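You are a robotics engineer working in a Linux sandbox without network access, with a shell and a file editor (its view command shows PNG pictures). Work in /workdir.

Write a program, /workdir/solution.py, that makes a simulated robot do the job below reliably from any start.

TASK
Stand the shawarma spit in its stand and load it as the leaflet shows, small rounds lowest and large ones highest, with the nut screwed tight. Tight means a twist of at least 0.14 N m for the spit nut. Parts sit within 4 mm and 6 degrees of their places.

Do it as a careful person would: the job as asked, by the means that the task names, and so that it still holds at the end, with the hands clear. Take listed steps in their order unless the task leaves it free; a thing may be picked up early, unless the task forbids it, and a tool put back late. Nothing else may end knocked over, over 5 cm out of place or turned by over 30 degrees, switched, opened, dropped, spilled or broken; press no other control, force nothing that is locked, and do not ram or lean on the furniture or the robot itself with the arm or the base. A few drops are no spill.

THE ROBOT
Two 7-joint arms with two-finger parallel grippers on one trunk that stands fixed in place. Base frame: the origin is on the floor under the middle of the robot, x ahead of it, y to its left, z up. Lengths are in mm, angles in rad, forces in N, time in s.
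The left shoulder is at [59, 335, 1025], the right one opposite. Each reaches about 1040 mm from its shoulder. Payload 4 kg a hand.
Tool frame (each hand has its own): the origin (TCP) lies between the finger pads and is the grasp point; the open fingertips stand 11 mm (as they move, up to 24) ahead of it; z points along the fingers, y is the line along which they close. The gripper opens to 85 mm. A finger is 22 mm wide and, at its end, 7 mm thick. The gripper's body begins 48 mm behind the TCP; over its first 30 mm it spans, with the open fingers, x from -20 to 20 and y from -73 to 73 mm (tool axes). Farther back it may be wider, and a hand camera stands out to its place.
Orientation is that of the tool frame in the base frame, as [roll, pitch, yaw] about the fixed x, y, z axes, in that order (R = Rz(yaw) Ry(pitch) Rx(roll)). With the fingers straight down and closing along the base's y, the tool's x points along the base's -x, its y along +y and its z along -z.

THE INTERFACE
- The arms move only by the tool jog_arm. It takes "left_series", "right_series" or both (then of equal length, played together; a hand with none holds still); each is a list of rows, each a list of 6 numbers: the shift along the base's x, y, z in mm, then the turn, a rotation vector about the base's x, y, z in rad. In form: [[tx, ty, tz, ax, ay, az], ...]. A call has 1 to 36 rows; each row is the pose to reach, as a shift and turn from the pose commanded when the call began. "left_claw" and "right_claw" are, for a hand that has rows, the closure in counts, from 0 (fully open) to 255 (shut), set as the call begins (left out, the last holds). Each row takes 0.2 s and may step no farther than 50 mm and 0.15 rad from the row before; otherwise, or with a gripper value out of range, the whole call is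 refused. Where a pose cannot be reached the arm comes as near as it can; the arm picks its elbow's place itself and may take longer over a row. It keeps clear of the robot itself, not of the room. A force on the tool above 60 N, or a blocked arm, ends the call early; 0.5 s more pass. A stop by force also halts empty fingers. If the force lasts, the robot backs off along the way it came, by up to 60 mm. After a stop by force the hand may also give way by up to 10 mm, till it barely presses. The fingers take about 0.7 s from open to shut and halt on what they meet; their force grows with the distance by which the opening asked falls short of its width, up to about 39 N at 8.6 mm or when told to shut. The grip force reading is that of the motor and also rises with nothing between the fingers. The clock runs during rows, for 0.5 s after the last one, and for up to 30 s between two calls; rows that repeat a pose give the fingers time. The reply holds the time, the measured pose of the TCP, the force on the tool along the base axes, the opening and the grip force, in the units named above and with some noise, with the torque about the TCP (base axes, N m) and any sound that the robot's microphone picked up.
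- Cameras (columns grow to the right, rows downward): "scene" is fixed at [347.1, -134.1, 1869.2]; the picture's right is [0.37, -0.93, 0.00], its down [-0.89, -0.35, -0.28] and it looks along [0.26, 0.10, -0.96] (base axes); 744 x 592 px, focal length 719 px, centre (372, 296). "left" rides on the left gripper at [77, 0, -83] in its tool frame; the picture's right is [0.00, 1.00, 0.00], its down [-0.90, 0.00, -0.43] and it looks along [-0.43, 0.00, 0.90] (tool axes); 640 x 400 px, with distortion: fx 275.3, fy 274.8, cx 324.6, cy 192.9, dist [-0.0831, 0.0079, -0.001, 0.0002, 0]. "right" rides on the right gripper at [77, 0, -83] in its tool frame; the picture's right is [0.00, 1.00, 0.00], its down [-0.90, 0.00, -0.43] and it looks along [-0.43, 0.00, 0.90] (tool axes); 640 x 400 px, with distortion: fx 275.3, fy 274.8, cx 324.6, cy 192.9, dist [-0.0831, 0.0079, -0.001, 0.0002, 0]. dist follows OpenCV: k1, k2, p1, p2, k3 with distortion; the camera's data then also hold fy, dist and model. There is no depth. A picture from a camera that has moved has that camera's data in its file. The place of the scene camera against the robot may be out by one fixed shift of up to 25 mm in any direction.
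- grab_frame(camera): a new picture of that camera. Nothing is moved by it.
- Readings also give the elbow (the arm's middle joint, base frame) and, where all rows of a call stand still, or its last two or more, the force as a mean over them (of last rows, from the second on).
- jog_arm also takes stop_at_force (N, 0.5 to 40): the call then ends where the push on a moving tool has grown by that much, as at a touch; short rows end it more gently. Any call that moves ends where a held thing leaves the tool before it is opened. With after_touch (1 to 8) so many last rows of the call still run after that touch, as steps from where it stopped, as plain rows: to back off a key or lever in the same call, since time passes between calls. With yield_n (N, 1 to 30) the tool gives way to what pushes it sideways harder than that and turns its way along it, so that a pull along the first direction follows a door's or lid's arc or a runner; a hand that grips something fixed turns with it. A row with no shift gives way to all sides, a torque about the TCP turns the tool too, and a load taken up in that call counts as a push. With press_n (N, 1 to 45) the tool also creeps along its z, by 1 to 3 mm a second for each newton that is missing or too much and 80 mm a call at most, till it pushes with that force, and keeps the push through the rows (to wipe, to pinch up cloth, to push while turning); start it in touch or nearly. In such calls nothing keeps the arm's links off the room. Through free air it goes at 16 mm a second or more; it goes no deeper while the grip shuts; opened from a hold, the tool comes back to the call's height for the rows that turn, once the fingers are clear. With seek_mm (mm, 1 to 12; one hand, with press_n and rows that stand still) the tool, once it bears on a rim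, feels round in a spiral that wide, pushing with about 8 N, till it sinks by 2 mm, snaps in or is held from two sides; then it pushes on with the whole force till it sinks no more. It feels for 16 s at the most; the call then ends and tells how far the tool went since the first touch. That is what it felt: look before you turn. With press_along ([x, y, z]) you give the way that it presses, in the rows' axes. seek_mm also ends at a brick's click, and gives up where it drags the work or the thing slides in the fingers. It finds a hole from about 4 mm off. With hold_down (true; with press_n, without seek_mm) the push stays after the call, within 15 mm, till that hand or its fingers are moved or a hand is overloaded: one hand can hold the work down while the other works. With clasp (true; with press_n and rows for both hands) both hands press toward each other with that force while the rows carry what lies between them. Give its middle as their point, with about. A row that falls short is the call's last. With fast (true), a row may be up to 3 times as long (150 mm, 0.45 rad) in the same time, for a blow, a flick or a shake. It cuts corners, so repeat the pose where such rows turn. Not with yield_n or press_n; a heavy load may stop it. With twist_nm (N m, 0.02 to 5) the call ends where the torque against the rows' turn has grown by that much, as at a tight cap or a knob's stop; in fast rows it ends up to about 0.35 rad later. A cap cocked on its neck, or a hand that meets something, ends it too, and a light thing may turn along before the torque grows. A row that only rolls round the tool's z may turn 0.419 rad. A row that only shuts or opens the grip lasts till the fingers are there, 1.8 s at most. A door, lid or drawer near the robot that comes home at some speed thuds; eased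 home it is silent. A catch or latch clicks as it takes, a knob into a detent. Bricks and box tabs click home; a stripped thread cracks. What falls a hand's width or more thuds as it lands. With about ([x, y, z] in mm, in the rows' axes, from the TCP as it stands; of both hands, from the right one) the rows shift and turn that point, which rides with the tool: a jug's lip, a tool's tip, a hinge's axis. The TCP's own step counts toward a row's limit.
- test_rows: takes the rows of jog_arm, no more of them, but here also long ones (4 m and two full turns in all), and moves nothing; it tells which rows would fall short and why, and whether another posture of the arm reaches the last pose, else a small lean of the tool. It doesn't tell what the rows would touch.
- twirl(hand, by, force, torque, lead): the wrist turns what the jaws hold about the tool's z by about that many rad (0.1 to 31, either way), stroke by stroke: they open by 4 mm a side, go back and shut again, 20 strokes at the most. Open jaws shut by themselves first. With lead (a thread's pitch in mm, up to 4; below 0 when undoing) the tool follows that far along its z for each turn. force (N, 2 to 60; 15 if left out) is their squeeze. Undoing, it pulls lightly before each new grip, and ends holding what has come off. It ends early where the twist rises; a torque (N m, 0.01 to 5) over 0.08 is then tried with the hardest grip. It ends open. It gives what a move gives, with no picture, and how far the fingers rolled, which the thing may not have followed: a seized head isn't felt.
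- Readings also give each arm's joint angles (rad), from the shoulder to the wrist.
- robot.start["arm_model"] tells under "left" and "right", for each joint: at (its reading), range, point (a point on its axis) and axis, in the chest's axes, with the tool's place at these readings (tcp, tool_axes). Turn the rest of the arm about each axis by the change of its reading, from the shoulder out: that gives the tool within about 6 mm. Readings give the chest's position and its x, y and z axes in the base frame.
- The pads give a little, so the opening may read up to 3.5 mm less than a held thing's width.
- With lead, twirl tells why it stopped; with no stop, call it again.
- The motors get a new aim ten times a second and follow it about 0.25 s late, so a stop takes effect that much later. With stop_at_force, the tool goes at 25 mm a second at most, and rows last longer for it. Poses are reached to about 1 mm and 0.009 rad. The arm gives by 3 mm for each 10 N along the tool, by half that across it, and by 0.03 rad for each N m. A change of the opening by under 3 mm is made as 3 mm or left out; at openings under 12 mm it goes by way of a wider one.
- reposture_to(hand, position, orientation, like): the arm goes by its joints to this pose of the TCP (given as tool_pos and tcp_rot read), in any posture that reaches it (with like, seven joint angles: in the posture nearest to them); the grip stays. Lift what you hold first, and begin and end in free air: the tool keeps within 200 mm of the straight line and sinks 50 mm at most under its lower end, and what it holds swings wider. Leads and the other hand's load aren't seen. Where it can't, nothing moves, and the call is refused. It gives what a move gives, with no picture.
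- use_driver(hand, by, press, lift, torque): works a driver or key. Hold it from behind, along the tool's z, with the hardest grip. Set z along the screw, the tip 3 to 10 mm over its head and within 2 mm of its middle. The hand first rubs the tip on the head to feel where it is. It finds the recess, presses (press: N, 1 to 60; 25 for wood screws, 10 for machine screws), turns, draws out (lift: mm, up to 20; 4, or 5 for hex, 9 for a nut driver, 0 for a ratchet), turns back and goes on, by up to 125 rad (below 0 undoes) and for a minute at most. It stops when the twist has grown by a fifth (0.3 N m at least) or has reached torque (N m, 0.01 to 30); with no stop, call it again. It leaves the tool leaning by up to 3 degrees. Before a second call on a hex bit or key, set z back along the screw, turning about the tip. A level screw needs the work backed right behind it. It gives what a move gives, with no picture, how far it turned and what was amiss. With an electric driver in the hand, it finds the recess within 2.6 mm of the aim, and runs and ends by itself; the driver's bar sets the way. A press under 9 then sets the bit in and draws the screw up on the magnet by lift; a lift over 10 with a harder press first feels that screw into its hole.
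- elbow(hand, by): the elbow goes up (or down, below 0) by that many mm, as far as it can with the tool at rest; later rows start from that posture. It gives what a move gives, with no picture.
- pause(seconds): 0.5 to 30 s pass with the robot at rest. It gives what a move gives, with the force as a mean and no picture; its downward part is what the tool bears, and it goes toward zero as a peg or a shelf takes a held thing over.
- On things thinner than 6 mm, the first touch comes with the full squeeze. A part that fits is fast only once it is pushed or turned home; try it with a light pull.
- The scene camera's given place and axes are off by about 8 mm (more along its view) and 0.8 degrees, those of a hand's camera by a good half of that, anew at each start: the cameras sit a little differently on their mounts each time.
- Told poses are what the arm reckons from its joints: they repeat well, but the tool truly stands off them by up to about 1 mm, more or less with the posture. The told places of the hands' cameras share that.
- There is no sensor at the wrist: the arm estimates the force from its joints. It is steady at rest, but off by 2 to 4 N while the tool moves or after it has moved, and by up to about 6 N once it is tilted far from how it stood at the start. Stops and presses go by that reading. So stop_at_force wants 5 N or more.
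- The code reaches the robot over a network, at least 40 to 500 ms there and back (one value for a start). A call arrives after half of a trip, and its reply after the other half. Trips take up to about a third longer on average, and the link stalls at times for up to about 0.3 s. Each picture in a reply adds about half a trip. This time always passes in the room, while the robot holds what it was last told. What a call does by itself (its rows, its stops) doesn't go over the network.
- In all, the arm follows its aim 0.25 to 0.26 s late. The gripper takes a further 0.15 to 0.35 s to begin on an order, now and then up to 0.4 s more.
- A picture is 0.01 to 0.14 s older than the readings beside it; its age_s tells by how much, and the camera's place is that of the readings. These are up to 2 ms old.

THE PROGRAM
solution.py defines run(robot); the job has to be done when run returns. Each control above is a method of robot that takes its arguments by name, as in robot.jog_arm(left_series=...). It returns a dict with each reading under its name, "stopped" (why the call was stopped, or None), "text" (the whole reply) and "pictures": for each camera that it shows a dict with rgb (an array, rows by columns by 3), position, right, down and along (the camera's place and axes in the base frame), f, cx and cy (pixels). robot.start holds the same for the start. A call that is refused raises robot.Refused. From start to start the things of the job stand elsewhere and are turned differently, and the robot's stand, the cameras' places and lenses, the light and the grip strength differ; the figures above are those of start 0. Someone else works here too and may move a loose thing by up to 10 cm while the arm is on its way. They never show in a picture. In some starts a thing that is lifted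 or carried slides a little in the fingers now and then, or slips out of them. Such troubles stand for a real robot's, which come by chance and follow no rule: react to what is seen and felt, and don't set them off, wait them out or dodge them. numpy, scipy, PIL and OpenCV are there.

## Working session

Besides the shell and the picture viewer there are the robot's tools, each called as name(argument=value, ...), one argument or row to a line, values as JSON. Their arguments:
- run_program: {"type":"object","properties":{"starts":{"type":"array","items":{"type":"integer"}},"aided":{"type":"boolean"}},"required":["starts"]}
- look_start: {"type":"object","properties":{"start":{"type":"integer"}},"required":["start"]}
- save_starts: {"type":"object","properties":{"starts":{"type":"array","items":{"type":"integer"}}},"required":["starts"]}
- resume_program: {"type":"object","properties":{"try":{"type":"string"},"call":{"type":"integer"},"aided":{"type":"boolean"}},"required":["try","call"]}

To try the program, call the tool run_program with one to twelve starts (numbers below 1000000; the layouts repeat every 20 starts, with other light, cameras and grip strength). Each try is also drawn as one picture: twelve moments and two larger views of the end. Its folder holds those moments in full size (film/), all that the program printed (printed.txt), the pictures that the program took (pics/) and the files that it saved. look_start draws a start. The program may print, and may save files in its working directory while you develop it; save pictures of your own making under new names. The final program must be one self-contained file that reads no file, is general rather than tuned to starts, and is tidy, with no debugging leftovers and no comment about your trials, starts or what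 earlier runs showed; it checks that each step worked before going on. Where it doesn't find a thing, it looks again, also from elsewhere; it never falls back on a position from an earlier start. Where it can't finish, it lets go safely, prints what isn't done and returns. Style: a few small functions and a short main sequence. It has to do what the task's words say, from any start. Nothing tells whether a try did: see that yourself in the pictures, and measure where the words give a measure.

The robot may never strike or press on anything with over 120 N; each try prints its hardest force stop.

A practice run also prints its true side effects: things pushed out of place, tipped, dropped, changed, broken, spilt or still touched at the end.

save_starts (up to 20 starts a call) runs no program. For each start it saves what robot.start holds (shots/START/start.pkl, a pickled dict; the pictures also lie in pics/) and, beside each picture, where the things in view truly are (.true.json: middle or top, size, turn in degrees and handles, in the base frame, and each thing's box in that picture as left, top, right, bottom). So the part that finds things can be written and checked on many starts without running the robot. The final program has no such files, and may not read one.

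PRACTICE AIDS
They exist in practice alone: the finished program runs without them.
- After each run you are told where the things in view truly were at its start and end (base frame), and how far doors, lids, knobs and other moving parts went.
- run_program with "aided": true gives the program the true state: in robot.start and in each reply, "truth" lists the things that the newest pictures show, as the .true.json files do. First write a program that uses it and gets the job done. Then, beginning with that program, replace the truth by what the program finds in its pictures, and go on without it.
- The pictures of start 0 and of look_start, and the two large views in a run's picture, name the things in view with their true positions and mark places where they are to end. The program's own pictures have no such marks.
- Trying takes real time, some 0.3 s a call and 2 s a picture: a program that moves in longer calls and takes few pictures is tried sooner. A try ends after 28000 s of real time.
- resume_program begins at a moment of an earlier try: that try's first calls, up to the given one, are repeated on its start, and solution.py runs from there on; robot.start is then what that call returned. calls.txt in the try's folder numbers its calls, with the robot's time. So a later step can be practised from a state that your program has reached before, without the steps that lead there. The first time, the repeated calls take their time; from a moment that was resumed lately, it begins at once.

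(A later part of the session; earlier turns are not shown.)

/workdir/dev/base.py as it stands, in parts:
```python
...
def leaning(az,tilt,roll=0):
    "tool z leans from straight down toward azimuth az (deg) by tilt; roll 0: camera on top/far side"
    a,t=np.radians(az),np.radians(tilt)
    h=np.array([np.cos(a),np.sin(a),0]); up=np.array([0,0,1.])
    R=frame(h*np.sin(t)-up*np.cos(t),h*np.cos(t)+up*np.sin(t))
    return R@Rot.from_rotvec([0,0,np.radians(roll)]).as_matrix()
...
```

View /workdir/v/a.png

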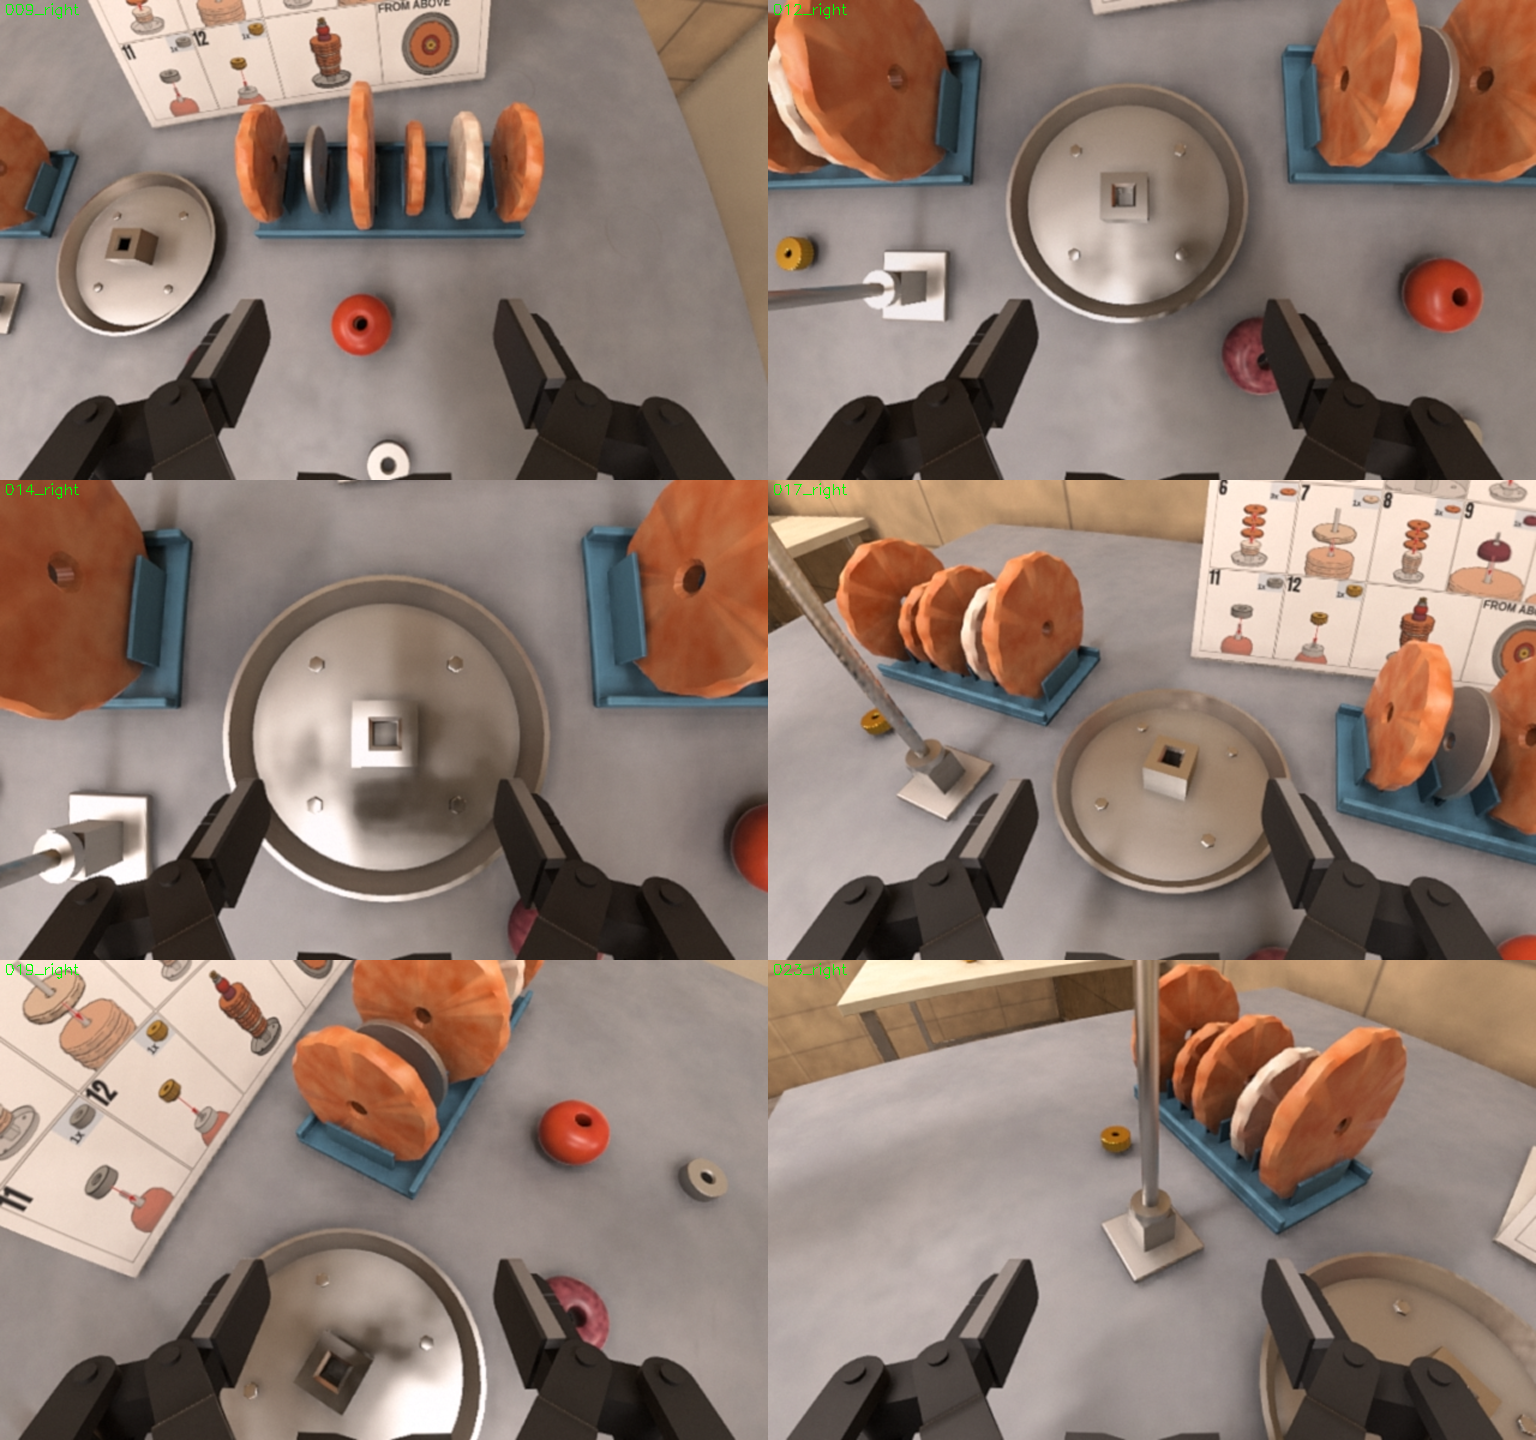

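View /workdir/v/b.png

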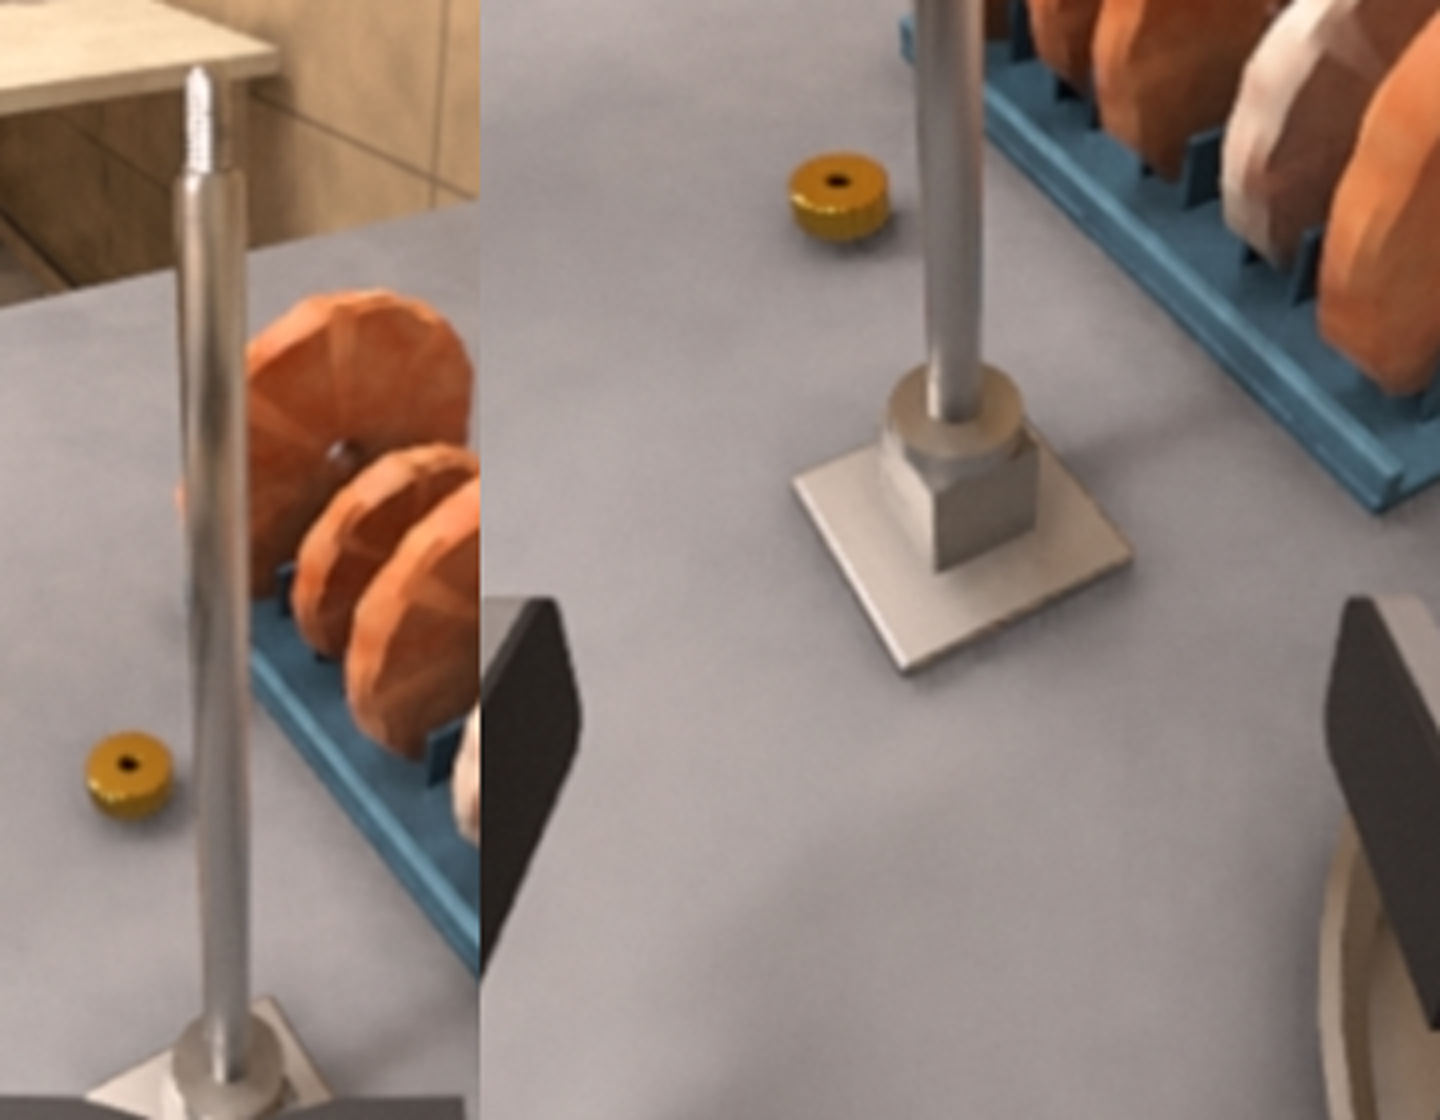

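```bash
cd /workdir; cat > dev/kin.py <<'EOF'
import numpy as np, pickle
from scipy.spatial.transform import Rotation as Rot
from scipy.optimize import least_squares
def fk(m,q,chest=np.array([0,0,1024.8])):
    R=np.eye(3); t=np.zeros(3); pts=[]
    for a,p,d in zip(m['axis'],m['point'],np.array(q)-m['at']):
        a=np.array(a);p=np.array(p)
        pts.append(R@p+t+chest)
        Ri=Rot.from_rotvec(a*d).as_matrix()
        t=R@(p-Ri@p)+t; R=R@Ri
    return R@np.array(m['tcp'])+t+chest, R@np.array(m['tool_axes']).T, np.array(pts)
def ik(m,p,R,q0,elb=None,w=0.02):
    lo,hi=np.array(m['range']).T
    def f(q):
        P,Q,pts=fk(m,q)
        r=[P-p,300*Rot.from_matrix(Q@R.T).as_rotvec(),0.5*(q-q0)]
        if elb is not None: r.append(w*(pts[3]-elb))
        return np.concatenate(r)
    s=least_squares(f,np.clip(q0,lo+1e-3,hi-1e-3),bounds=(lo,hi))
    return s.x,np.linalg.norm(s.fun[:6])
EOF
cat > dev/t1.py <<'EOF'
import sys; sys.path.insert(0,'dev')
from kin import *; from base import *
np.set_printoptions(precision=2,suppress=True,linewidth=200)
for s in range(20):
    d=pickle.load(open(f'shots/{s}/start.pkl','rb')); print(s,d['left_joint angles'],d['right_joint angles'],[round(d['pictures'][k]['f'],1) for k in ('left','right')], d['pictures']['left']['dist'], d['pictures']['left']['cx'],d['pictures']['right']['cx'])
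d=pickle.load(open('shots/0/start.pkl','rb')); M=d['arm_model']
print(fk(M['right'],[0.724, 1.0, 0.417, 1.93, 0.52, -1.529, -0.422])[0])
for side,sg in(('left',1),('right',-1)):
  for name,p,R in [('pick',[720,sg*280,800],leaning(0,70)),('pick2',[720,sg*148,800],leaning(0,70)),('lift',[700,sg*280,950],leaning(0,70)),
     ('top+',[655,sg*20,1030],leaning(-sg*28,90,90)),('top-',[655,sg*20,1030],leaning(-sg*28,90,-90)),('low',[655,sg*20,830],leaning(-sg*28,90,90)),('down',[690,0,1030],leaning(-sg*28,0,0)),('down2',[690,0,960],leaning(-sg*28,0,0)),('loose',[560,sg*200,760],leaning(-sg*28,0,0))]:
    q,e=ik(M[side],np.array(p),R,np.array([0,0.3,0,2,0,-.7,0]),elb=np.array([300,sg*400,1400]))
    print(side,name,q,round(e,2),fk(M[side],q)[2][3])
EOF
python3 dev/t1.py
```

```text
0 [-0.176, 0.316, -0.447, 1.552, 0.14, 1.307, 2.854] [-0.564, 0.087, 0.168, 1.646, -0.016, 1.41, -2.409] [275.3, 275.3] [-0.08  0.01 -0.    0.    0.  ] 324.6 324.6
1 [-0.744, 0.08, 0.038, 1.559, -0.003, 1.503, -2.361] [-0.136, 0.55, -0.792, 1.363, 0.389, 1.386, 2.489] [275.3, 275.3] [-0.08  0.01 -0.    0.    0.  ] 324.6 324.6
2 [-0.045, 0.342, -0.374, 1.419, 0.124, 1.403, 2.812] [-0.562, 0.356, -1.281, 1.468, 0.342, 1.567, 2.442] [275.3, 275.3] [-0.08  0.01 -0.    0.    0.  ] 324.6 324.6
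3 [0.044, 0.192, -0.401, 1.471, 0.075, 1.494, 2.697] [-0.438, 0.41, 0.412, 1.365, -0.162, 1.403, -2.293] [275.3, 275.3] [-0.08  0.01 -0.    0.    0.  ] 324.6 324.6
4 [-0.209, 0.541, -0.848, 1.408, 0.405, 1.37, 2.492] [-0.463, 0.089, 0.291, 1.689, -0.026, 1.367, -2.382] [275.3, 275.3] [-0.08  0.01 -0.    0.    0.  ] 324.6 324.6
5 [-0.216, 0.152, -0.614, 1.55, 0.087, 1.466, 2.738] [-0.604, 0.079, 0.122, 1.562, -0.009, 1.503, -2.417] [275.3, 275.3] [-0.08  0.01 -0.    0.    0.  ] 324.6 324.6
6 [-0.155, 0.319, -0.436, 1.529, 0.138, 1.325, 2.847] [-0.309, 0.295, -0.949, 1.407, 0.239, 1.559, 2.519] [275.3, 275.3] [-0.08  0.01 -0.    0.    0.  ] 324.6 324.6
7 [-0.468, 0.44, -1.012, 1.393, 0.37, 1.51, 2.62] [-0.644, 0.417, 0.126, 1.433, -0.052, 1.295, -2.368] [275.3, 275.3] [-0.08  0.01 -0.    0.    0.  ] 324.6 324.6
8 [-0.176, 0.223, -0.677, 1.515, 0.14, 1.452, 2.637] [-0.616, 0.091, 0.129, 1.66, -0.012, 1.395, -2.393] [275.3, 275.3] [-0.08  0.01 -0.    0.    0.  ] 324.6 324.6
9 [-0.443, 0.667, -1.297, 1.407, 0.635, 1.532, 2.328] [-0.607, 0.098, 0.14, 1.705, -0.014, 1.339, -2.393] [275.3, 275.3] [-0.08  0.01 -0.    0.    0.  ] 324.6 324.6
10 [-0.553, 0.414, 0.387, 1.386, -0.155, 1.372, -2.201] [0.098, 0.325, -0.552, 1.347, 0.169, 1.515, 2.506] [275.3, 275.3] [-0.08  0.01 -0.    0.    0.  ] 324.6 324.6
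11 [-0.728, 0.545, -1.307, 1.604, 0.532, 1.405, 2.508] [-0.051, 0.339, -0.689, 1.525, 0.216, 1.356, 2.484] [275.3, 275.3] [-0.08  0.01 -0.    0.    0.  ] 324.6 324.6
12 [-0.209, 0.459, -0.705, 1.482, 0.302, 1.312, 2.62] [-0.592, 0.098, 0.148, 1.71, -0.012, 1.333, -2.395] [275.3, 275.3] [-0.08  0.01 -0.    0.    0.  ] 324.6 324.6
13 [-0.7, 0.56, -1.686, 1.503, 0.56, 1.689, 2.21] [0.014, 0.349, -0.641, 1.494, 0.209, 1.368, 2.473] [275.3, 275.3] [-0.08  0.01 -0.    0.    0.  ] 324.6 324.6
14 [-0.576, 0.405, -1.079, 1.372, 0.353, 1.569, 2.672] [-0.265, 0.265, -0.85, 1.447, 0.199, 1.517, 2.564] [275.3, 275.3] [-0.08  0.01 -0.    0.    0.  ] 324.6 324.6
15 [-0.155, 0.438, -0.661, 1.377, 0.267, 1.415, 2.641] [0.093, 0.34, -0.569, 1.377, 0.182, 1.477, 2.487] [275.3, 275.3] [-0.08  0.01 -0.    0.    0.  ] 324.6 324.6
16 [-0.003, 0.208, -0.483, 1.421, 0.096, 1.536, 2.667] [-0.244, 0.295, -0.85, 1.517, 0.222, 1.429, 2.525] [275.3, 275.3] [-0.08  0.01 -0.    0.    0.  ] 324.6 324.6
17 [-0.271, 0.398, -0.684, 1.513, 0.255, 1.319, 2.707] [-0.557, 0.094, 0.164, 1.696, -0.016, 1.353, -2.419] [275.3, 275.3] [-0.08  0.01 -0.    0.    0.  ] 324.6 324.6
18 [2.346, -0.756, 1.396, 1.52, 0.754, 1.726, 2.271] [-0.642, 0.082, 0.075, 1.623, -0.007, 1.438, -2.424] [275.3, 275.3] [-0.08  0.01 -0.    0.    0.  ] 324.6 324.6
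19 [-0.099, 0.236, -0.606, 1.552, 0.134, 1.396, 2.627] [-0.572, 0.363, -1.276, 1.525, 0.347, 1.51, 2.436] [275.3, 275.3] [-0.08  0.01 -0.    0.    0.  ] 324.6 324.6
[600.84 119.44 960.62]
left pick [-0.03  1.11 -0.22  2.05 -0.14 -1.25  0.21] 0.15 [ 435.93  348.11 1213.08]
left pick2 [ 0.19  1.15 -0.38  1.92 -0.45 -1.27  0.38] 0.16 [ 437.95  264.8  1198.03]
left lift [-0.15  0.71 -0.4   2.17 -0.28 -0.98  0.35] 0.04 [ 329.57  376.08 1344.65]
left top+ [ 0.08  0.84 -0.55  2.14  0.02 -1.32  1.96] 0.1 [ 370.05  310.82 1308.73]
left top- [ 0.07  0.84 -0.57  2.14  0.02 -1.32 -1.16] 0.1 [ 371.98  314.7  1306.84]
left low [ 0.22  1.34 -0.32  1.98  0.19 -1.67  1.91] 0.21 [ 460.86  248.   1123.26]
left down [ 0.52  1.14  2.14  0.03 -2.13  1.95 -0.  ] 30.49 [ 400.17  151.16 1196.93]
left down2 [ 0.52  1.22  1.62  0.03 -1.6   1.9   0.01] 11.88 [ 411.53  144.63 1163.81]
left loose [ 0.01  0.88 -0.41  1.59  0.45  0.77 -0.13] 0.08 [ 383.56  332.19 1293.89]
right pick [-0.03  1.11 -0.22  2.05 -0.14 -1.25  0.21] 0.15 [ 435.95 -348.14 1212.89]
right pick2 [ 0.19  1.15 -0.38  1.92 -0.45 -1.27  0.38] 0.16 [ 437.96 -264.78 1197.85]
right lift [-0.15  0.71 -0.4   2.17 -0.28 -0.98  0.35] 0.04 [ 329.68 -376.04 1344.52]
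right top+ [ 0.07  0.85 -0.57  2.14  0.02 -1.32 -1.16] 0.1 [ 372.1  -314.54 1306.63]
right top- [ 0.08  0.84 -0.55  2.14  0.02 -1.32  1.96] 0.1 [ 370.05 -310.78 1308.65]
right low [ 0.21  1.34 -0.33  1.98  0.19 -1.67 -1.22] 0.21 [ 461.86 -251.56 1121.77]
right down [ 0.52  1.14  2.13  0.03 -2.11  1.95 -0.  ] 30.52 [ 400.13 -151.27 1196.98]
right down2 [ 0.52  1.22  1.61  0.03 -1.6   1.9   0.01] 11.91 [ 411.51 -144.77 1163.83]
right loose [ 0.01  0.88 -0.41  1.59  0.45  0.77 -0.13] 0.08 [ 383.53 -332.23 1293.85]
```

```bash
cd /workdir; cat > dev/cam.py <<'EOF'
import numpy as np, cv2, json
from scipy.spatial.transform import Rotation as Rot
class View:
    def __init__(s,pic):
        s.rgb=pic['rgb']; s.c=np.array(pic['position'],float)
        M=np.array([pic['right'],pic['down'],pic['along']],float); u,_,vt=np.linalg.svd(M); s.M=u@vt
        s.K=np.array([[pic['f'],0,pic['cx']],[0,pic.get('fy',pic['f']),pic['cy']],[0,0,1.]]); s.dist=np.array(pic.get('dist',np.zeros(5)),float)
    def project(s,P):
        P=np.asarray(P,float); q=(P-s.c)@s.M.T; x,y=q[...,0]/q[...,2],q[...,1]/q[...,2]
        k1,k2,p1,p2,k3=s.dist; r=x*x+y*y; g=1+r*(k1+r*(k2+r*k3))
        return np.stack([s.K[0,0]*(x*g+2*p1*x*y+p2*(r+2*x*x))+s.K[0,2], s.K[1,1]*(y*g+p1*(r+2*y*y)+2*p2*x*y)+s.K[1,2]],-1)
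    def ray(s,px):
        px=np.asarray(px,float); n=cv2.undistortPointsIter(px.reshape(-1,1,2),s.K,s.dist,None,None,(3,30,1e-9)).reshape(px.shape)
        d=np.concatenate([n,np.ones(px.shape[:-1]+(1,))],-1)@s.M
        return d/np.linalg.norm(d,axis=-1,keepdims=True)
    def on_level(s,px,z):
        d=s.ray(px); return s.c+d*((z-s.c[2])/d[...,2:])
def load(path):
    p=json.load(open(path+'.json')); p['rgb']=cv2.imread(path+'.png')[...,::-1].copy(); return p
def tri(views,pxs):
    A=np.zeros((3,3));b=np.zeros(3)
    for v,p in zip(views,pxs):
        d=v.ray(p); Q=np.eye(3)-np.outer(d,d); A+=Q;b+=Q@v.c
    return np.linalg.solve(A,b)
EOF
cat > dev/t2.py <<'EOF'
import sys; sys.path.insert(0,'dev')
from cam import *
np.set_printoptions(precision=1,suppress=True,linewidth=200)
P='runs/002_start0/pics/'
V=[View(load(P+n+'_right')) for n in ('009','012','014','017','019')]
px=np.array([[125,245],[1124-768,195],[385,734-480],[1174-768,758-480],[333,1369-960]])/1.2
X=tri(V,px); print(X,[v.project(X)-p for v,p in zip(V,px)])
for a in ([[118,217],[1076-768,151],[317,664-480]],[[184,217],[1181-768,152],[455,664-480]],[[99,288],[1075-768,255],[315,804-480]]):
    print(tri(V[:3],np.array(a)/1.2))
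v=V[2]
for z,pp in ((X[2],[[351,701],[418,701],[351,768],[418,768],[368,717],[402,717],[368,751],[402,751]]),(760,[[223,737],[549,737],[386,575],[386,900]])):
    print(v.on_level((np.array(pp)-[0,480])/1.2,z))
EOF
python3 dev/t2.py
```

```text
[687.7   2.7 767.5] [array([ 0.1, -1.8]), array([ 1.1, -1.1]), array([ 1.4, -3. ]), array([-1.9,  0.6]), array([4.4, 3.5])]
[727.1  44.5 740. ]
[726.  -37.  741.8]
[646.1  43.7 741.2]
[[702.3  20.5 767.5]
 [702.3 -12.9 767.5]
 [669.1  20.3 767.5]
 [669.1 -12.7 767.5]
 [694.3  12.  767.5]
 [694.3  -4.9 767.5]
 [677.5  11.9 767.5]
 [677.5  -4.8 767.5]]
[[684.1  89.5 760. ]
 [684.  -82.6 760. ]
 [772.3   3.2 760. ]
 [600.6   3.2 760. ]]
```

```bash
cd /workdir; cat > dev/base.py <<'EOF'
import numpy as np, time, pickle, cv2
from scipy.spatial.transform import Rotation as Rot
np.set_printoptions(precision=2,suppress=True,linewidth=200)
UP=np.array([0,0,1.])
def unit(v):
    v=np.asarray(v,float); return v/np.linalg.norm(v)
def heading(az):
    return np.array([np.cos(np.radians(az)),np.sin(np.radians(az)),0])
def turn(v):
    return Rot.from_rotvec(v).as_matrix()
def leaning(az,tilt,roll=0):
    t=np.radians(tilt); h=heading(az)
    z,x=h*np.sin(t)-UP*np.cos(t),h*np.cos(t)+UP*np.sin(t)
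    return np.column_stack([x,np.cross(z,x),z])@turn([0,0,np.radians(roll)])
def claw(w): return int(np.clip(round(255*(1-w/85.)),0,255))
class Arm:
    def __init__(s,robot,side):
        s.robot,s.side=robot,side; s.sg=1 if side=='left' else -1; s.last=robot.start; s.sync()
    def sync(s):
        s.p,s.R=s.pose()
    def pose(s):
        return np.array(s.last[s.side+'_tool_pos']),Rot.from_euler('xyz',s.last[s.side+'_tcp_rot']).as_matrix()
    def path(s,way,step=40,swing=0.13):
        out=[];p,R=s.p,s.R
        for q,Q in way:
            q=p if q is None else np.asarray(q,float); Q=R if Q is None else Q
            w=Rot.from_matrix(Q@R.T).as_rotvec()
            n=max(1,int(np.ceil(max(np.linalg.norm(q-p)/step,np.linalg.norm(w)/swing))))
            out+=[(p+(q-p)*k/n,turn(w*k/n)@R) for k in range(1,n+1)]
            p,R=q,Q
        return out
    def go(s,p=None,R=None,step=40,swing=0.13,hold=0,**kw):
        P=s.path([(p,R)],step,swing); return play({s:P+P[-1:]*hold},**kw)
    def grip(s,c): return s.go(claws={s:c})
    def repost(s,p,R,like=None):
        kw={} if like is None else dict(like=[float(x) for x in like])
        s.last=s.robot.reposture_to(hand=s.side,position=[float(x) for x in p],orientation=[float(x) for x in Rot.from_matrix(R).as_euler('xyz')],**kw)
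        s.p,s.R=np.array(p,float),R
        return s.last
    def report(s,tag=''):
        p,R=s.pose(); r=s.last; k=s.side
        print(tag,k[0],'t',r['clock'],'p',p,'err',(p-s.p).round(1),np.degrees(Rot.from_matrix(R@s.R.T).as_rotvec()).round(2),'q',np.array(r[k+'_joint angles']),'elb',np.array(r[k+'_elbow']).astype(int),'F',r[k+'_wrist_force'],'M',r[k+'_moment'],'w',r[k+'_gripper_width'],r[k+'_grasp_force'], extra(r))
def extra(r):
    return [l for l in r['text'].split('\n') if not l.startswith(('left_','right_','clock','chest','left joints','right joints'))]
def play(paths,claws={},**kw):
    n=max(len(P) for P in paths.values())
    for i in range(0,n,36):
        a={}
        for s,P in paths.items():
            Q=[P[min(k,len(P)-1)] for k in range(i,min(n,i+36))]
            a[s.side+'_series']=[[float(x) for x in np.r_[p-s.p,Rot.from_matrix(R@s.R.T).as_rotvec()]] for p,R in Q]
            if s in claws: a[s.side+'_claw']=int(claws[s])
            s.p,s.R=Q[-1]
        r=s.robot.jog_arm(**a,**kw)
        for s in paths: s.last=r
        if r['stopped']:
            print('STOPPED',r['stopped'])
            for s in paths: s.sync()
            break
    return r
LIKE=[-0.2,0.1,-0.35,2.2,-0.3,-0.3,0.3]
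def truth(r,*names):
    for t in r.get('truth',[]):
        if any(n in t['name'] for n in names): print('   truth',t['name'],t['centre'],t['yaw'],t['tilt'],t['foot_top_z'])
EOF
cat > dev/e2.py <<'EOF'
def run(robot):
    L,R=Arm(robot,'left'),Arm(robot,'right'); both=(L,R)
    play({a:a.path([([380,a.sg*330,1150],None)]) for a in both})
    for a in both:
        a.repost([520,a.sg*300,1100],leaning(-a.sg*10,60),LIKE); a.report('home')
    robot.grab_frame(camera='scene')
    for p,az,tilt,roll in [([560,260,1080],-20,60,0),([560,260,1080],-20,60,-60),([560,260,1080],-20,60,60),([640,300,1060],-20,25,60),([600,330,1000],-10,35,0),([520,300,950],-20,75,0),([520,300,950],-20,60,-50)]:
        play({a:a.path([([p[0],a.sg*p[1],p[2]],leaning(a.sg*az,tilt,a.sg*roll))]) for a in both})
        for a in both: a.report('cal'); robot.grab_frame(camera=a.side)
    Q=leaning(-25,90)
    play({L:L.path([([540,210,900],Q)]),R:R.path([([600,-120,900],leaning(50,70))])})
    L.report(); robot.grab_frame(camera='left')
    L.go([625,170,900]-Q[:,2]*8,step=20); L.report(); robot.grab_frame(camera='left')
    L.grip(255); L.report('grip'); robot.grab_frame(camera='left')
    L.go(L.p+[0,0,50],step=8); L.report('lift'); truth(robot.grab_frame(camera='right'),'spit')
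    R.go([580,-150,860],leaning(50,70))
    L.go(L.p+[60,-170,0]); L.report('over'); truth(robot.grab_frame(camera='right'),'spit')
    L.go(L.p-[0,0,60],step=5,stop_at_force=8); L.report('in'); truth(robot.grab_frame(camera='right'),'spit')
    L.go(L.p-[0,0,20],step=3,stop_at_force=25); L.report('in'); truth(robot.grab_frame(camera='right'),'spit')
    L.go(L.p+[0,0,3],step=1); L.report('pull')
    L.go(L.p+[0,0,3],step=1); L.report('pull');truth(robot.grab_frame(camera='right'),'spit')
    L.go(L.p-[0,0,20],step=3,stop_at_force=15); L.report('in')
    for c in (200,180,160,120,60,0):
        L.grip(c); L.report('open %d'%c)
    L.go(L.p-Q[:,2]*60+[0,0,70]); L.report();truth(robot.grab_frame(camera='left'),'spit')
EOF
cat dev/base.py dev/e2.py > solution.py
```

```text
(no output)
```

run_program(
  starts=[0,18],
  aided=true,
)

```text
start 0: the program ran to its end; ended at 93 s after 52 calls; force stops 1, the hardest at 74 N; side effects: none; picture: runs/003_start0/film.png
truly, at the start (base frame, mm): shawarma spit middle [625.0, 170.0, 877.0], turned -90.0 degrees; foot plate middle [760.0, -194.0, 787.0], turned 90.0 degrees; small chicken round middle [760.0, 286.0, 789.0], turned 90.0 degrees; small chicken round middle [760.0, -286.0, 789.0], turned 90.0 degrees; fat round middle [760.0, 194.0, 794.0], turned 90.0 degrees; medium chicken round middle [760.0, 240.0, 799.0], turned 180.0 degrees; medium chicken round middle [760.0, -148.0, 799.0], turned 180.0 degrees; medium chicken round middle [760.0, -378.0, 799.0], turned 180.0 degrees; fat round middle [760.0, -332.0, 794.0], turned 90.0 degrees; large chicken round middle [760.0, 332.0, 809.0], turned 90.0 degrees; large chicken round middle [760.0, 148.0, 809.0], turned 90.0 degrees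; large chicken round middle [760.0, -240.0, 809.0], turned 90.0 degrees; onion half middle [574.0, -99.0, 750.0], turned -108.0 degrees; cored tomato middle [618.0, -237.0, 757.0], turned -105.0 degrees; top collar middle [501.0, -261.0, 746.0], turned -92.0 degrees; spit nut middle [649.0, 280.0, 747.0], turned -127.0 degrees
truly, at the end (base frame, mm): shawarma spit middle [617.0, 162.0, 877.0], turned -90.0 degrees; foot plate middle [760.0, -194.0, 787.0], turned 90.0 degrees; small chicken round middle [760.0, 286.0, 789.0], turned 90.0 degrees; small chicken round middle [760.0, -286.0, 789.0], turned 90.0 degrees; fat round middle [760.0, 194.0, 794.0], turned 90.0 degrees; medium chicken round middle [760.0, 240.0, 799.0], turned 180.0 degrees; medium chicken round middle [760.0, -148.0, 799.0], turned 180.0 degrees; medium chicken round middle [760.0, -378.0, 799.0], turned 180.0 degrees; fat round middle [760.0, -332.0, 794.0], turned 90.0 degrees; large chicken round middle [760.0, 332.0, 809.0], turned 90.0 degrees; large chicken round middle [760.0, 148.0, 809.0], turned 90.0 degrees; large chicken round middle [760.0, -240.0, 809.0], turned 90.0 degrees; onion half middle [574.0, -99.0, 750.0], turned -108.0 degrees; cored tomato middle [618.0, -237.0, 757.0], turned -105.0 degrees; top collar middle [501.0, -261.0, 746.0], turned -92.0 degrees; spit nut middle [649.0, 280.0, 747.0], turned -127.0 degrees
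317] F [-4.4, 5.4, 3.5] M [0.1, 0.73, -0.16] w 0.0 0.1 ['stops so far: 1, the hardest at 74 N']
pull l t 76.0 p [654.7 172.3 961.6] err [-1.   1.5 -2.1] [0.2  0.49 0.03] q [-0.45  0.81 -0.9   2.21 -0.2  -0.86  0.43] elb [ 328  467 1318] F [-3.3, 4.7, -1.4] M [0.21, 0.64, -0.14] w 0.0 0.0 ['stops so far: 1, the hardest at 74 N']
   truth shawarma spit [633.0, 162.0, 877.0] -90.0 5 [745.0, 1009.0]
   truth spit nut [649.0, 280.0, 747.0] -127.0 0 [740.0, 755.0]
in l t 78.8 p [653.7 172.8 948.9] err [-2.   2.   5.2] [-0.16  0.07 -0.08] q [-0.44  0.85 -0.88  2.23 -0.15 -0.91  0.43] elb [ 341  471 1304] F [-6.2, 5.7, 9.7] M [0.08, 0.56, -0.06] w 0.0 0.0 ['stops so far: 1, the hardest at 74 N']
open 200 l t 80.7 p [655.  180.8 947. ] err [-0.7 10.   3.3] [-0.3   0.14 -0.  ] q [-0.46  0.86 -0.88  2.23 -0.14 -0.91  0.42] elb [ 339  476 1303] F [0.2, 8.8, -1.1] M [0.15, 0.51, -0.07] w 16.8 0.1 ['stops so far: 1, the hardest at 74 N']
open 180 l t 82.6 p [656.  184.1 945.9] err [ 0.3 13.3  2.2] [-0.21  0.05  0.1 ] q [-0.47  0.86 -0.88  2.23 -0.12 -0.9   0.42] elb [ 339  480 1302] F [1.7, 3.1, -0.3] M [0.26, 0.55, 0.14] w 24.0 0.1 ['stops so far: 1, the hardest at 74 N']
open 160 l t 84.4 p [656.6 187.3 944.8] err [ 0.9 16.5  1.1] [-0.16  0.07  0.2 ] q [-0.47  0.87 -0.88  2.23 -0.12 -0.9   0.42] elb [ 338  482 1301] F [2.3, 1.7, 0.3] M [0.3, 0.62, 0.21] w 30.8 0.1 ['stops so far: 1, the hardest at 74 N']
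open 120 l t 86.3 p [657.4 193.2 942.9] err [ 1.7 22.4 -0.8] [-0.05 -0.02  0.47] q [-0.48  0.87 -0.87  2.23 -0.11 -0.9   0.42] elb [ 338  485 1300] F [1.8, 6.9, -2.3] M [0.2, 0.42, -0.12] w 44.4 0.1 ['stops so far: 1, the hardest at 74 N']
open 60 l t 88.3 p [659.5 201.3 939.8] err [ 3.8 30.5 -3.9] [ 0.12 -0.02  0.78] q [-0.5   0.88 -0.87  2.23 -0.09 -0.9   0.42] elb [ 338  490 1297] F [2.3, 9.8, -2.9] M [0.19, 0.44, -0.09] w 63.6 0.0 ['stops so far: 1, the hardest at 74 N']
open 0 l t 90.8 p [660.7 208.5 937.1] err [ 5.  37.7 -6.6] [ 0.25 -0.34  0.6 ] q [-0.52  0.89 -0.86  2.23 -0.06 -0.9   0.42] elb [ 336  497 1293] F [3.0, 7.3, -1.8] M [0.16, 0.56, -0.22] w 84.0 0.0 ['stops so far: 1, the hardest at 74 N']
 l t 92.3 p [ 602.1  194.5 1014.2] err [ 0.8 -1.7  0.5] [0.24 0.26 0.27] q [-0.61  0.59 -1.01  2.34 -0.21 -0.77  0.34] elb [ 245  468 1377] F [1.5, -2.1, 0.0] M [0.15, 0.51, 0.17] w 85.2 0.0 ['stops so far: 1, the hardest at 74 N']
   truth shawarma spit [617.0, 162.0, 877.0] -90.0 5 [745.0, 1009.0]
   truth spit nut [649.0, 280.0, 747.0] -127.0 0 [740.0, 755.0]

start 18: the program ran to its end; ended at 75 s after 52 calls; force stops 1, the hardest at 98 N; side effects: none; picture: runs/003_start18/film.png
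truly, at the start (base frame, mm): shawarma spit middle [625.0, 170.0, 877.0], turned -90.0 degrees; foot plate middle [760.0, -194.0, 787.0], turned 90.0 degrees; small chicken round middle [760.0, 286.0, 789.0], turned 90.0 degrees; small chicken round middle [760.0, -286.0, 789.0], turned 90.0 degrees; fat round middle [760.0, 194.0, 794.0], turned 90.0 degrees; medium chicken round middle [760.0, 240.0, 799.0], turned 180.0 degrees; medium chicken round middle [760.0, -148.0, 799.0], turned 180.0 degrees; medium chicken round middle [760.0, -378.0, 799.0], turned 180.0 degrees; fat round middle [760.0, -332.0, 794.0], turned 90.0 degrees; large chicken round middle [760.0, 332.0, 809.0], turned 90.0 degrees; large chicken round middle [760.0, 148.0, 809.0], turned 90.0 degrees; large chicken round middle [760.0, -240.0, 809.0], turned 90.0 degrees; onion half middle [594.0, -66.0, 750.0], turned -125.0 degrees; cored tomato middle [545.0, -251.0, 757.0], turned -120.0 degrees; top collar middle [617.0, -342.0, 746.0], turned -109.0 degrees; spit nut middle [619.0, 277.0, 747.0], turned -72.0 degrees
truly, at the end (base frame, mm): shawarma spit middle [617.0, 162.0, 877.0], turned -90.0 degrees; foot plate middle [760.0, -194.0, 787.0], turned 90.0 degrees; small chicken round middle [760.0, 286.0, 789.0], turned 90.0 degrees; small chicken round middle [760.0, -286.0, 789.0], turned 90.0 degrees; fat round middle [760.0, 194.0, 794.0], turned 90.0 degrees; medium chicken round middle [760.0, 240.0, 799.0], turned 180.0 degrees; medium chicken round middle [760.0, -148.0, 799.0], turned 180.0 degrees; medium chicken round middle [760.0, -378.0, 799.0], turned 180.0 degrees; fat round middle [760.0, -332.0, 794.0], turned 90.0 degrees; large chicken round middle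 [760.0, 332.0, 809.0], turned 90.0 degrees; large chicken round middle [760.0, 148.0, 809.0], turned 90.0 degrees; large chicken round middle [760.0, -240.0, 809.0], turned 90.0 degrees; onion half middle [594.0, -66.0, 750.0], turned -125.0 degrees; cored tomato middle [545.0, -251.0, 757.0], turned -120.0 degrees; top collar middle [617.0, -342.0, 746.0], turned -109.0 degrees; spit nut middle [619.0, 277.0, 747.0], turned -72.0 degrees
ma spit [633.0, 162.0, 877.0] -90.0 5 [745.0, 1009.0]
   truth spit nut [619.0, 277.0, 747.0] -72.0 0 [740.0, 755.0]
STOPPED stopped in row 7 (left hand): the force on the tool changed by as much as was asked; the commanded pose now lies on the row's line, as far along as the tool got
in l t 63.5 p [654.5 172.7 955.5] err [0. 0. 0.] [0. 0. 0.] q [-0.44  0.83 -0.89  2.22 -0.17 -0.9   0.42] elb [ 335  468 1311] F [-8.9, 5.2, -1.5] M [-0.34, -0.27, -0.41] w 0.0 0.0 ['stops so far: 1, the hardest at 98 N', "stopped in row 7 (left hand): the force on the tool changed by as much as was asked; the commanded pose now lies on the row's line, as far along as the tool got"]
open 200 l t 65.2 p [655.9 180.2 953.7] err [ 1.4  7.5 -1.8] [0.05 0.02 0.27] q [-0.45  0.84 -0.88  2.23 -0.15 -0.9   0.42] elb [ 335  473 1310] F [-4.4, 9.1, -2.4] M [-0.24, -0.31, -0.32] w 16.0 0.0 ['stops so far: 1, the hardest at 98 N']
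open 180 l t 67.2 p [656.4 183.9 952.4] err [ 1.9 11.2 -3.1] [ 0.06 -0.1   0.22] q [-0.46  0.84 -0.88  2.23 -0.14 -0.89  0.41] elb [ 333  474 1309] F [-4.0, 3.3, -2.7] M [-0.21, -0.42, -0.09] w 23.7 0.0 ['stops so far: 1, the hardest at 98 N']
open 160 l t 68.8 p [656.9 186.9 951.6] err [ 2.4 14.2 -3.9] [ 0.06 -0.1   0.22] q [-0.47  0.84 -0.88  2.23 -0.13 -0.89  0.41] elb [ 333  478 1308] F [-3.9, 2.8, -2.2] M [-0.26, -0.34, -0.1] w 30.4 0.2 ['stops so far: 1, the hardest at 98 N']
open 120 l t 70.0 p [658.2 192.5 949.9] err [ 3.7 19.8 -5.6] [ 0.18 -0.12  0.6 ] q [-0.48  0.85 -0.87  2.23 -0.13 -0.89  0.41] elb [ 334  480 1307] F [-2.8, 9.8, -4.6] M [-0.35, -0.44, -0.25] w 43.3 0.0 ['stops so far: 1, the hardest at 98 N']
open 60 l t 71.6 p [659.8 200.4 946.6] err [ 5.3 27.7 -8.9] [ 0.38 -0.3   0.85] q [-0.5   0.86 -0.87  2.23 -0.1  -0.9   0.41] elb [ 334  485 1304] F [-2.1, 10.9, -5.8] M [-0.37, -0.5, -0.33] w 62.4 0.1 ['stops so far: 1, the hardest at 98 N']
open 0 l t 73.6 p [661.2 208.4 943.7] err [  6.7  35.7 -11.8] [ 0.58 -0.41  0.99] q [-0.51  0.87 -0.86  2.23 -0.08 -0.9   0.41] elb [ 333  491 1301] F [-2.4, 8.5, -4.3] M [-0.27, -0.34, -0.29] w 83.2 0.1 ['stops so far: 1, the hardest at 98 N']
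 l t 74.9 p [ 602.9  194.1 1026.8] err [ 2.8 -4.   1.3] [0.36 0.06 0.31] q [-0.62  0.56 -1.02  2.33 -0.23 -0.73  0.33] elb [ 232  464 1385] F [-3.6, 0.8, -1.1] M [-0.36, -0.32, -0.27] w 85.5 0.1 ['stops so far: 1, the hardest at 98 N']
   truth shawarma spit [617.0, 162.0, 877.0] -90.0 5 [745.0, 1009.0]
   truth spit nut [619.0, 277.0, 747.0] -72.0 0 [740.0, 755.0]
```

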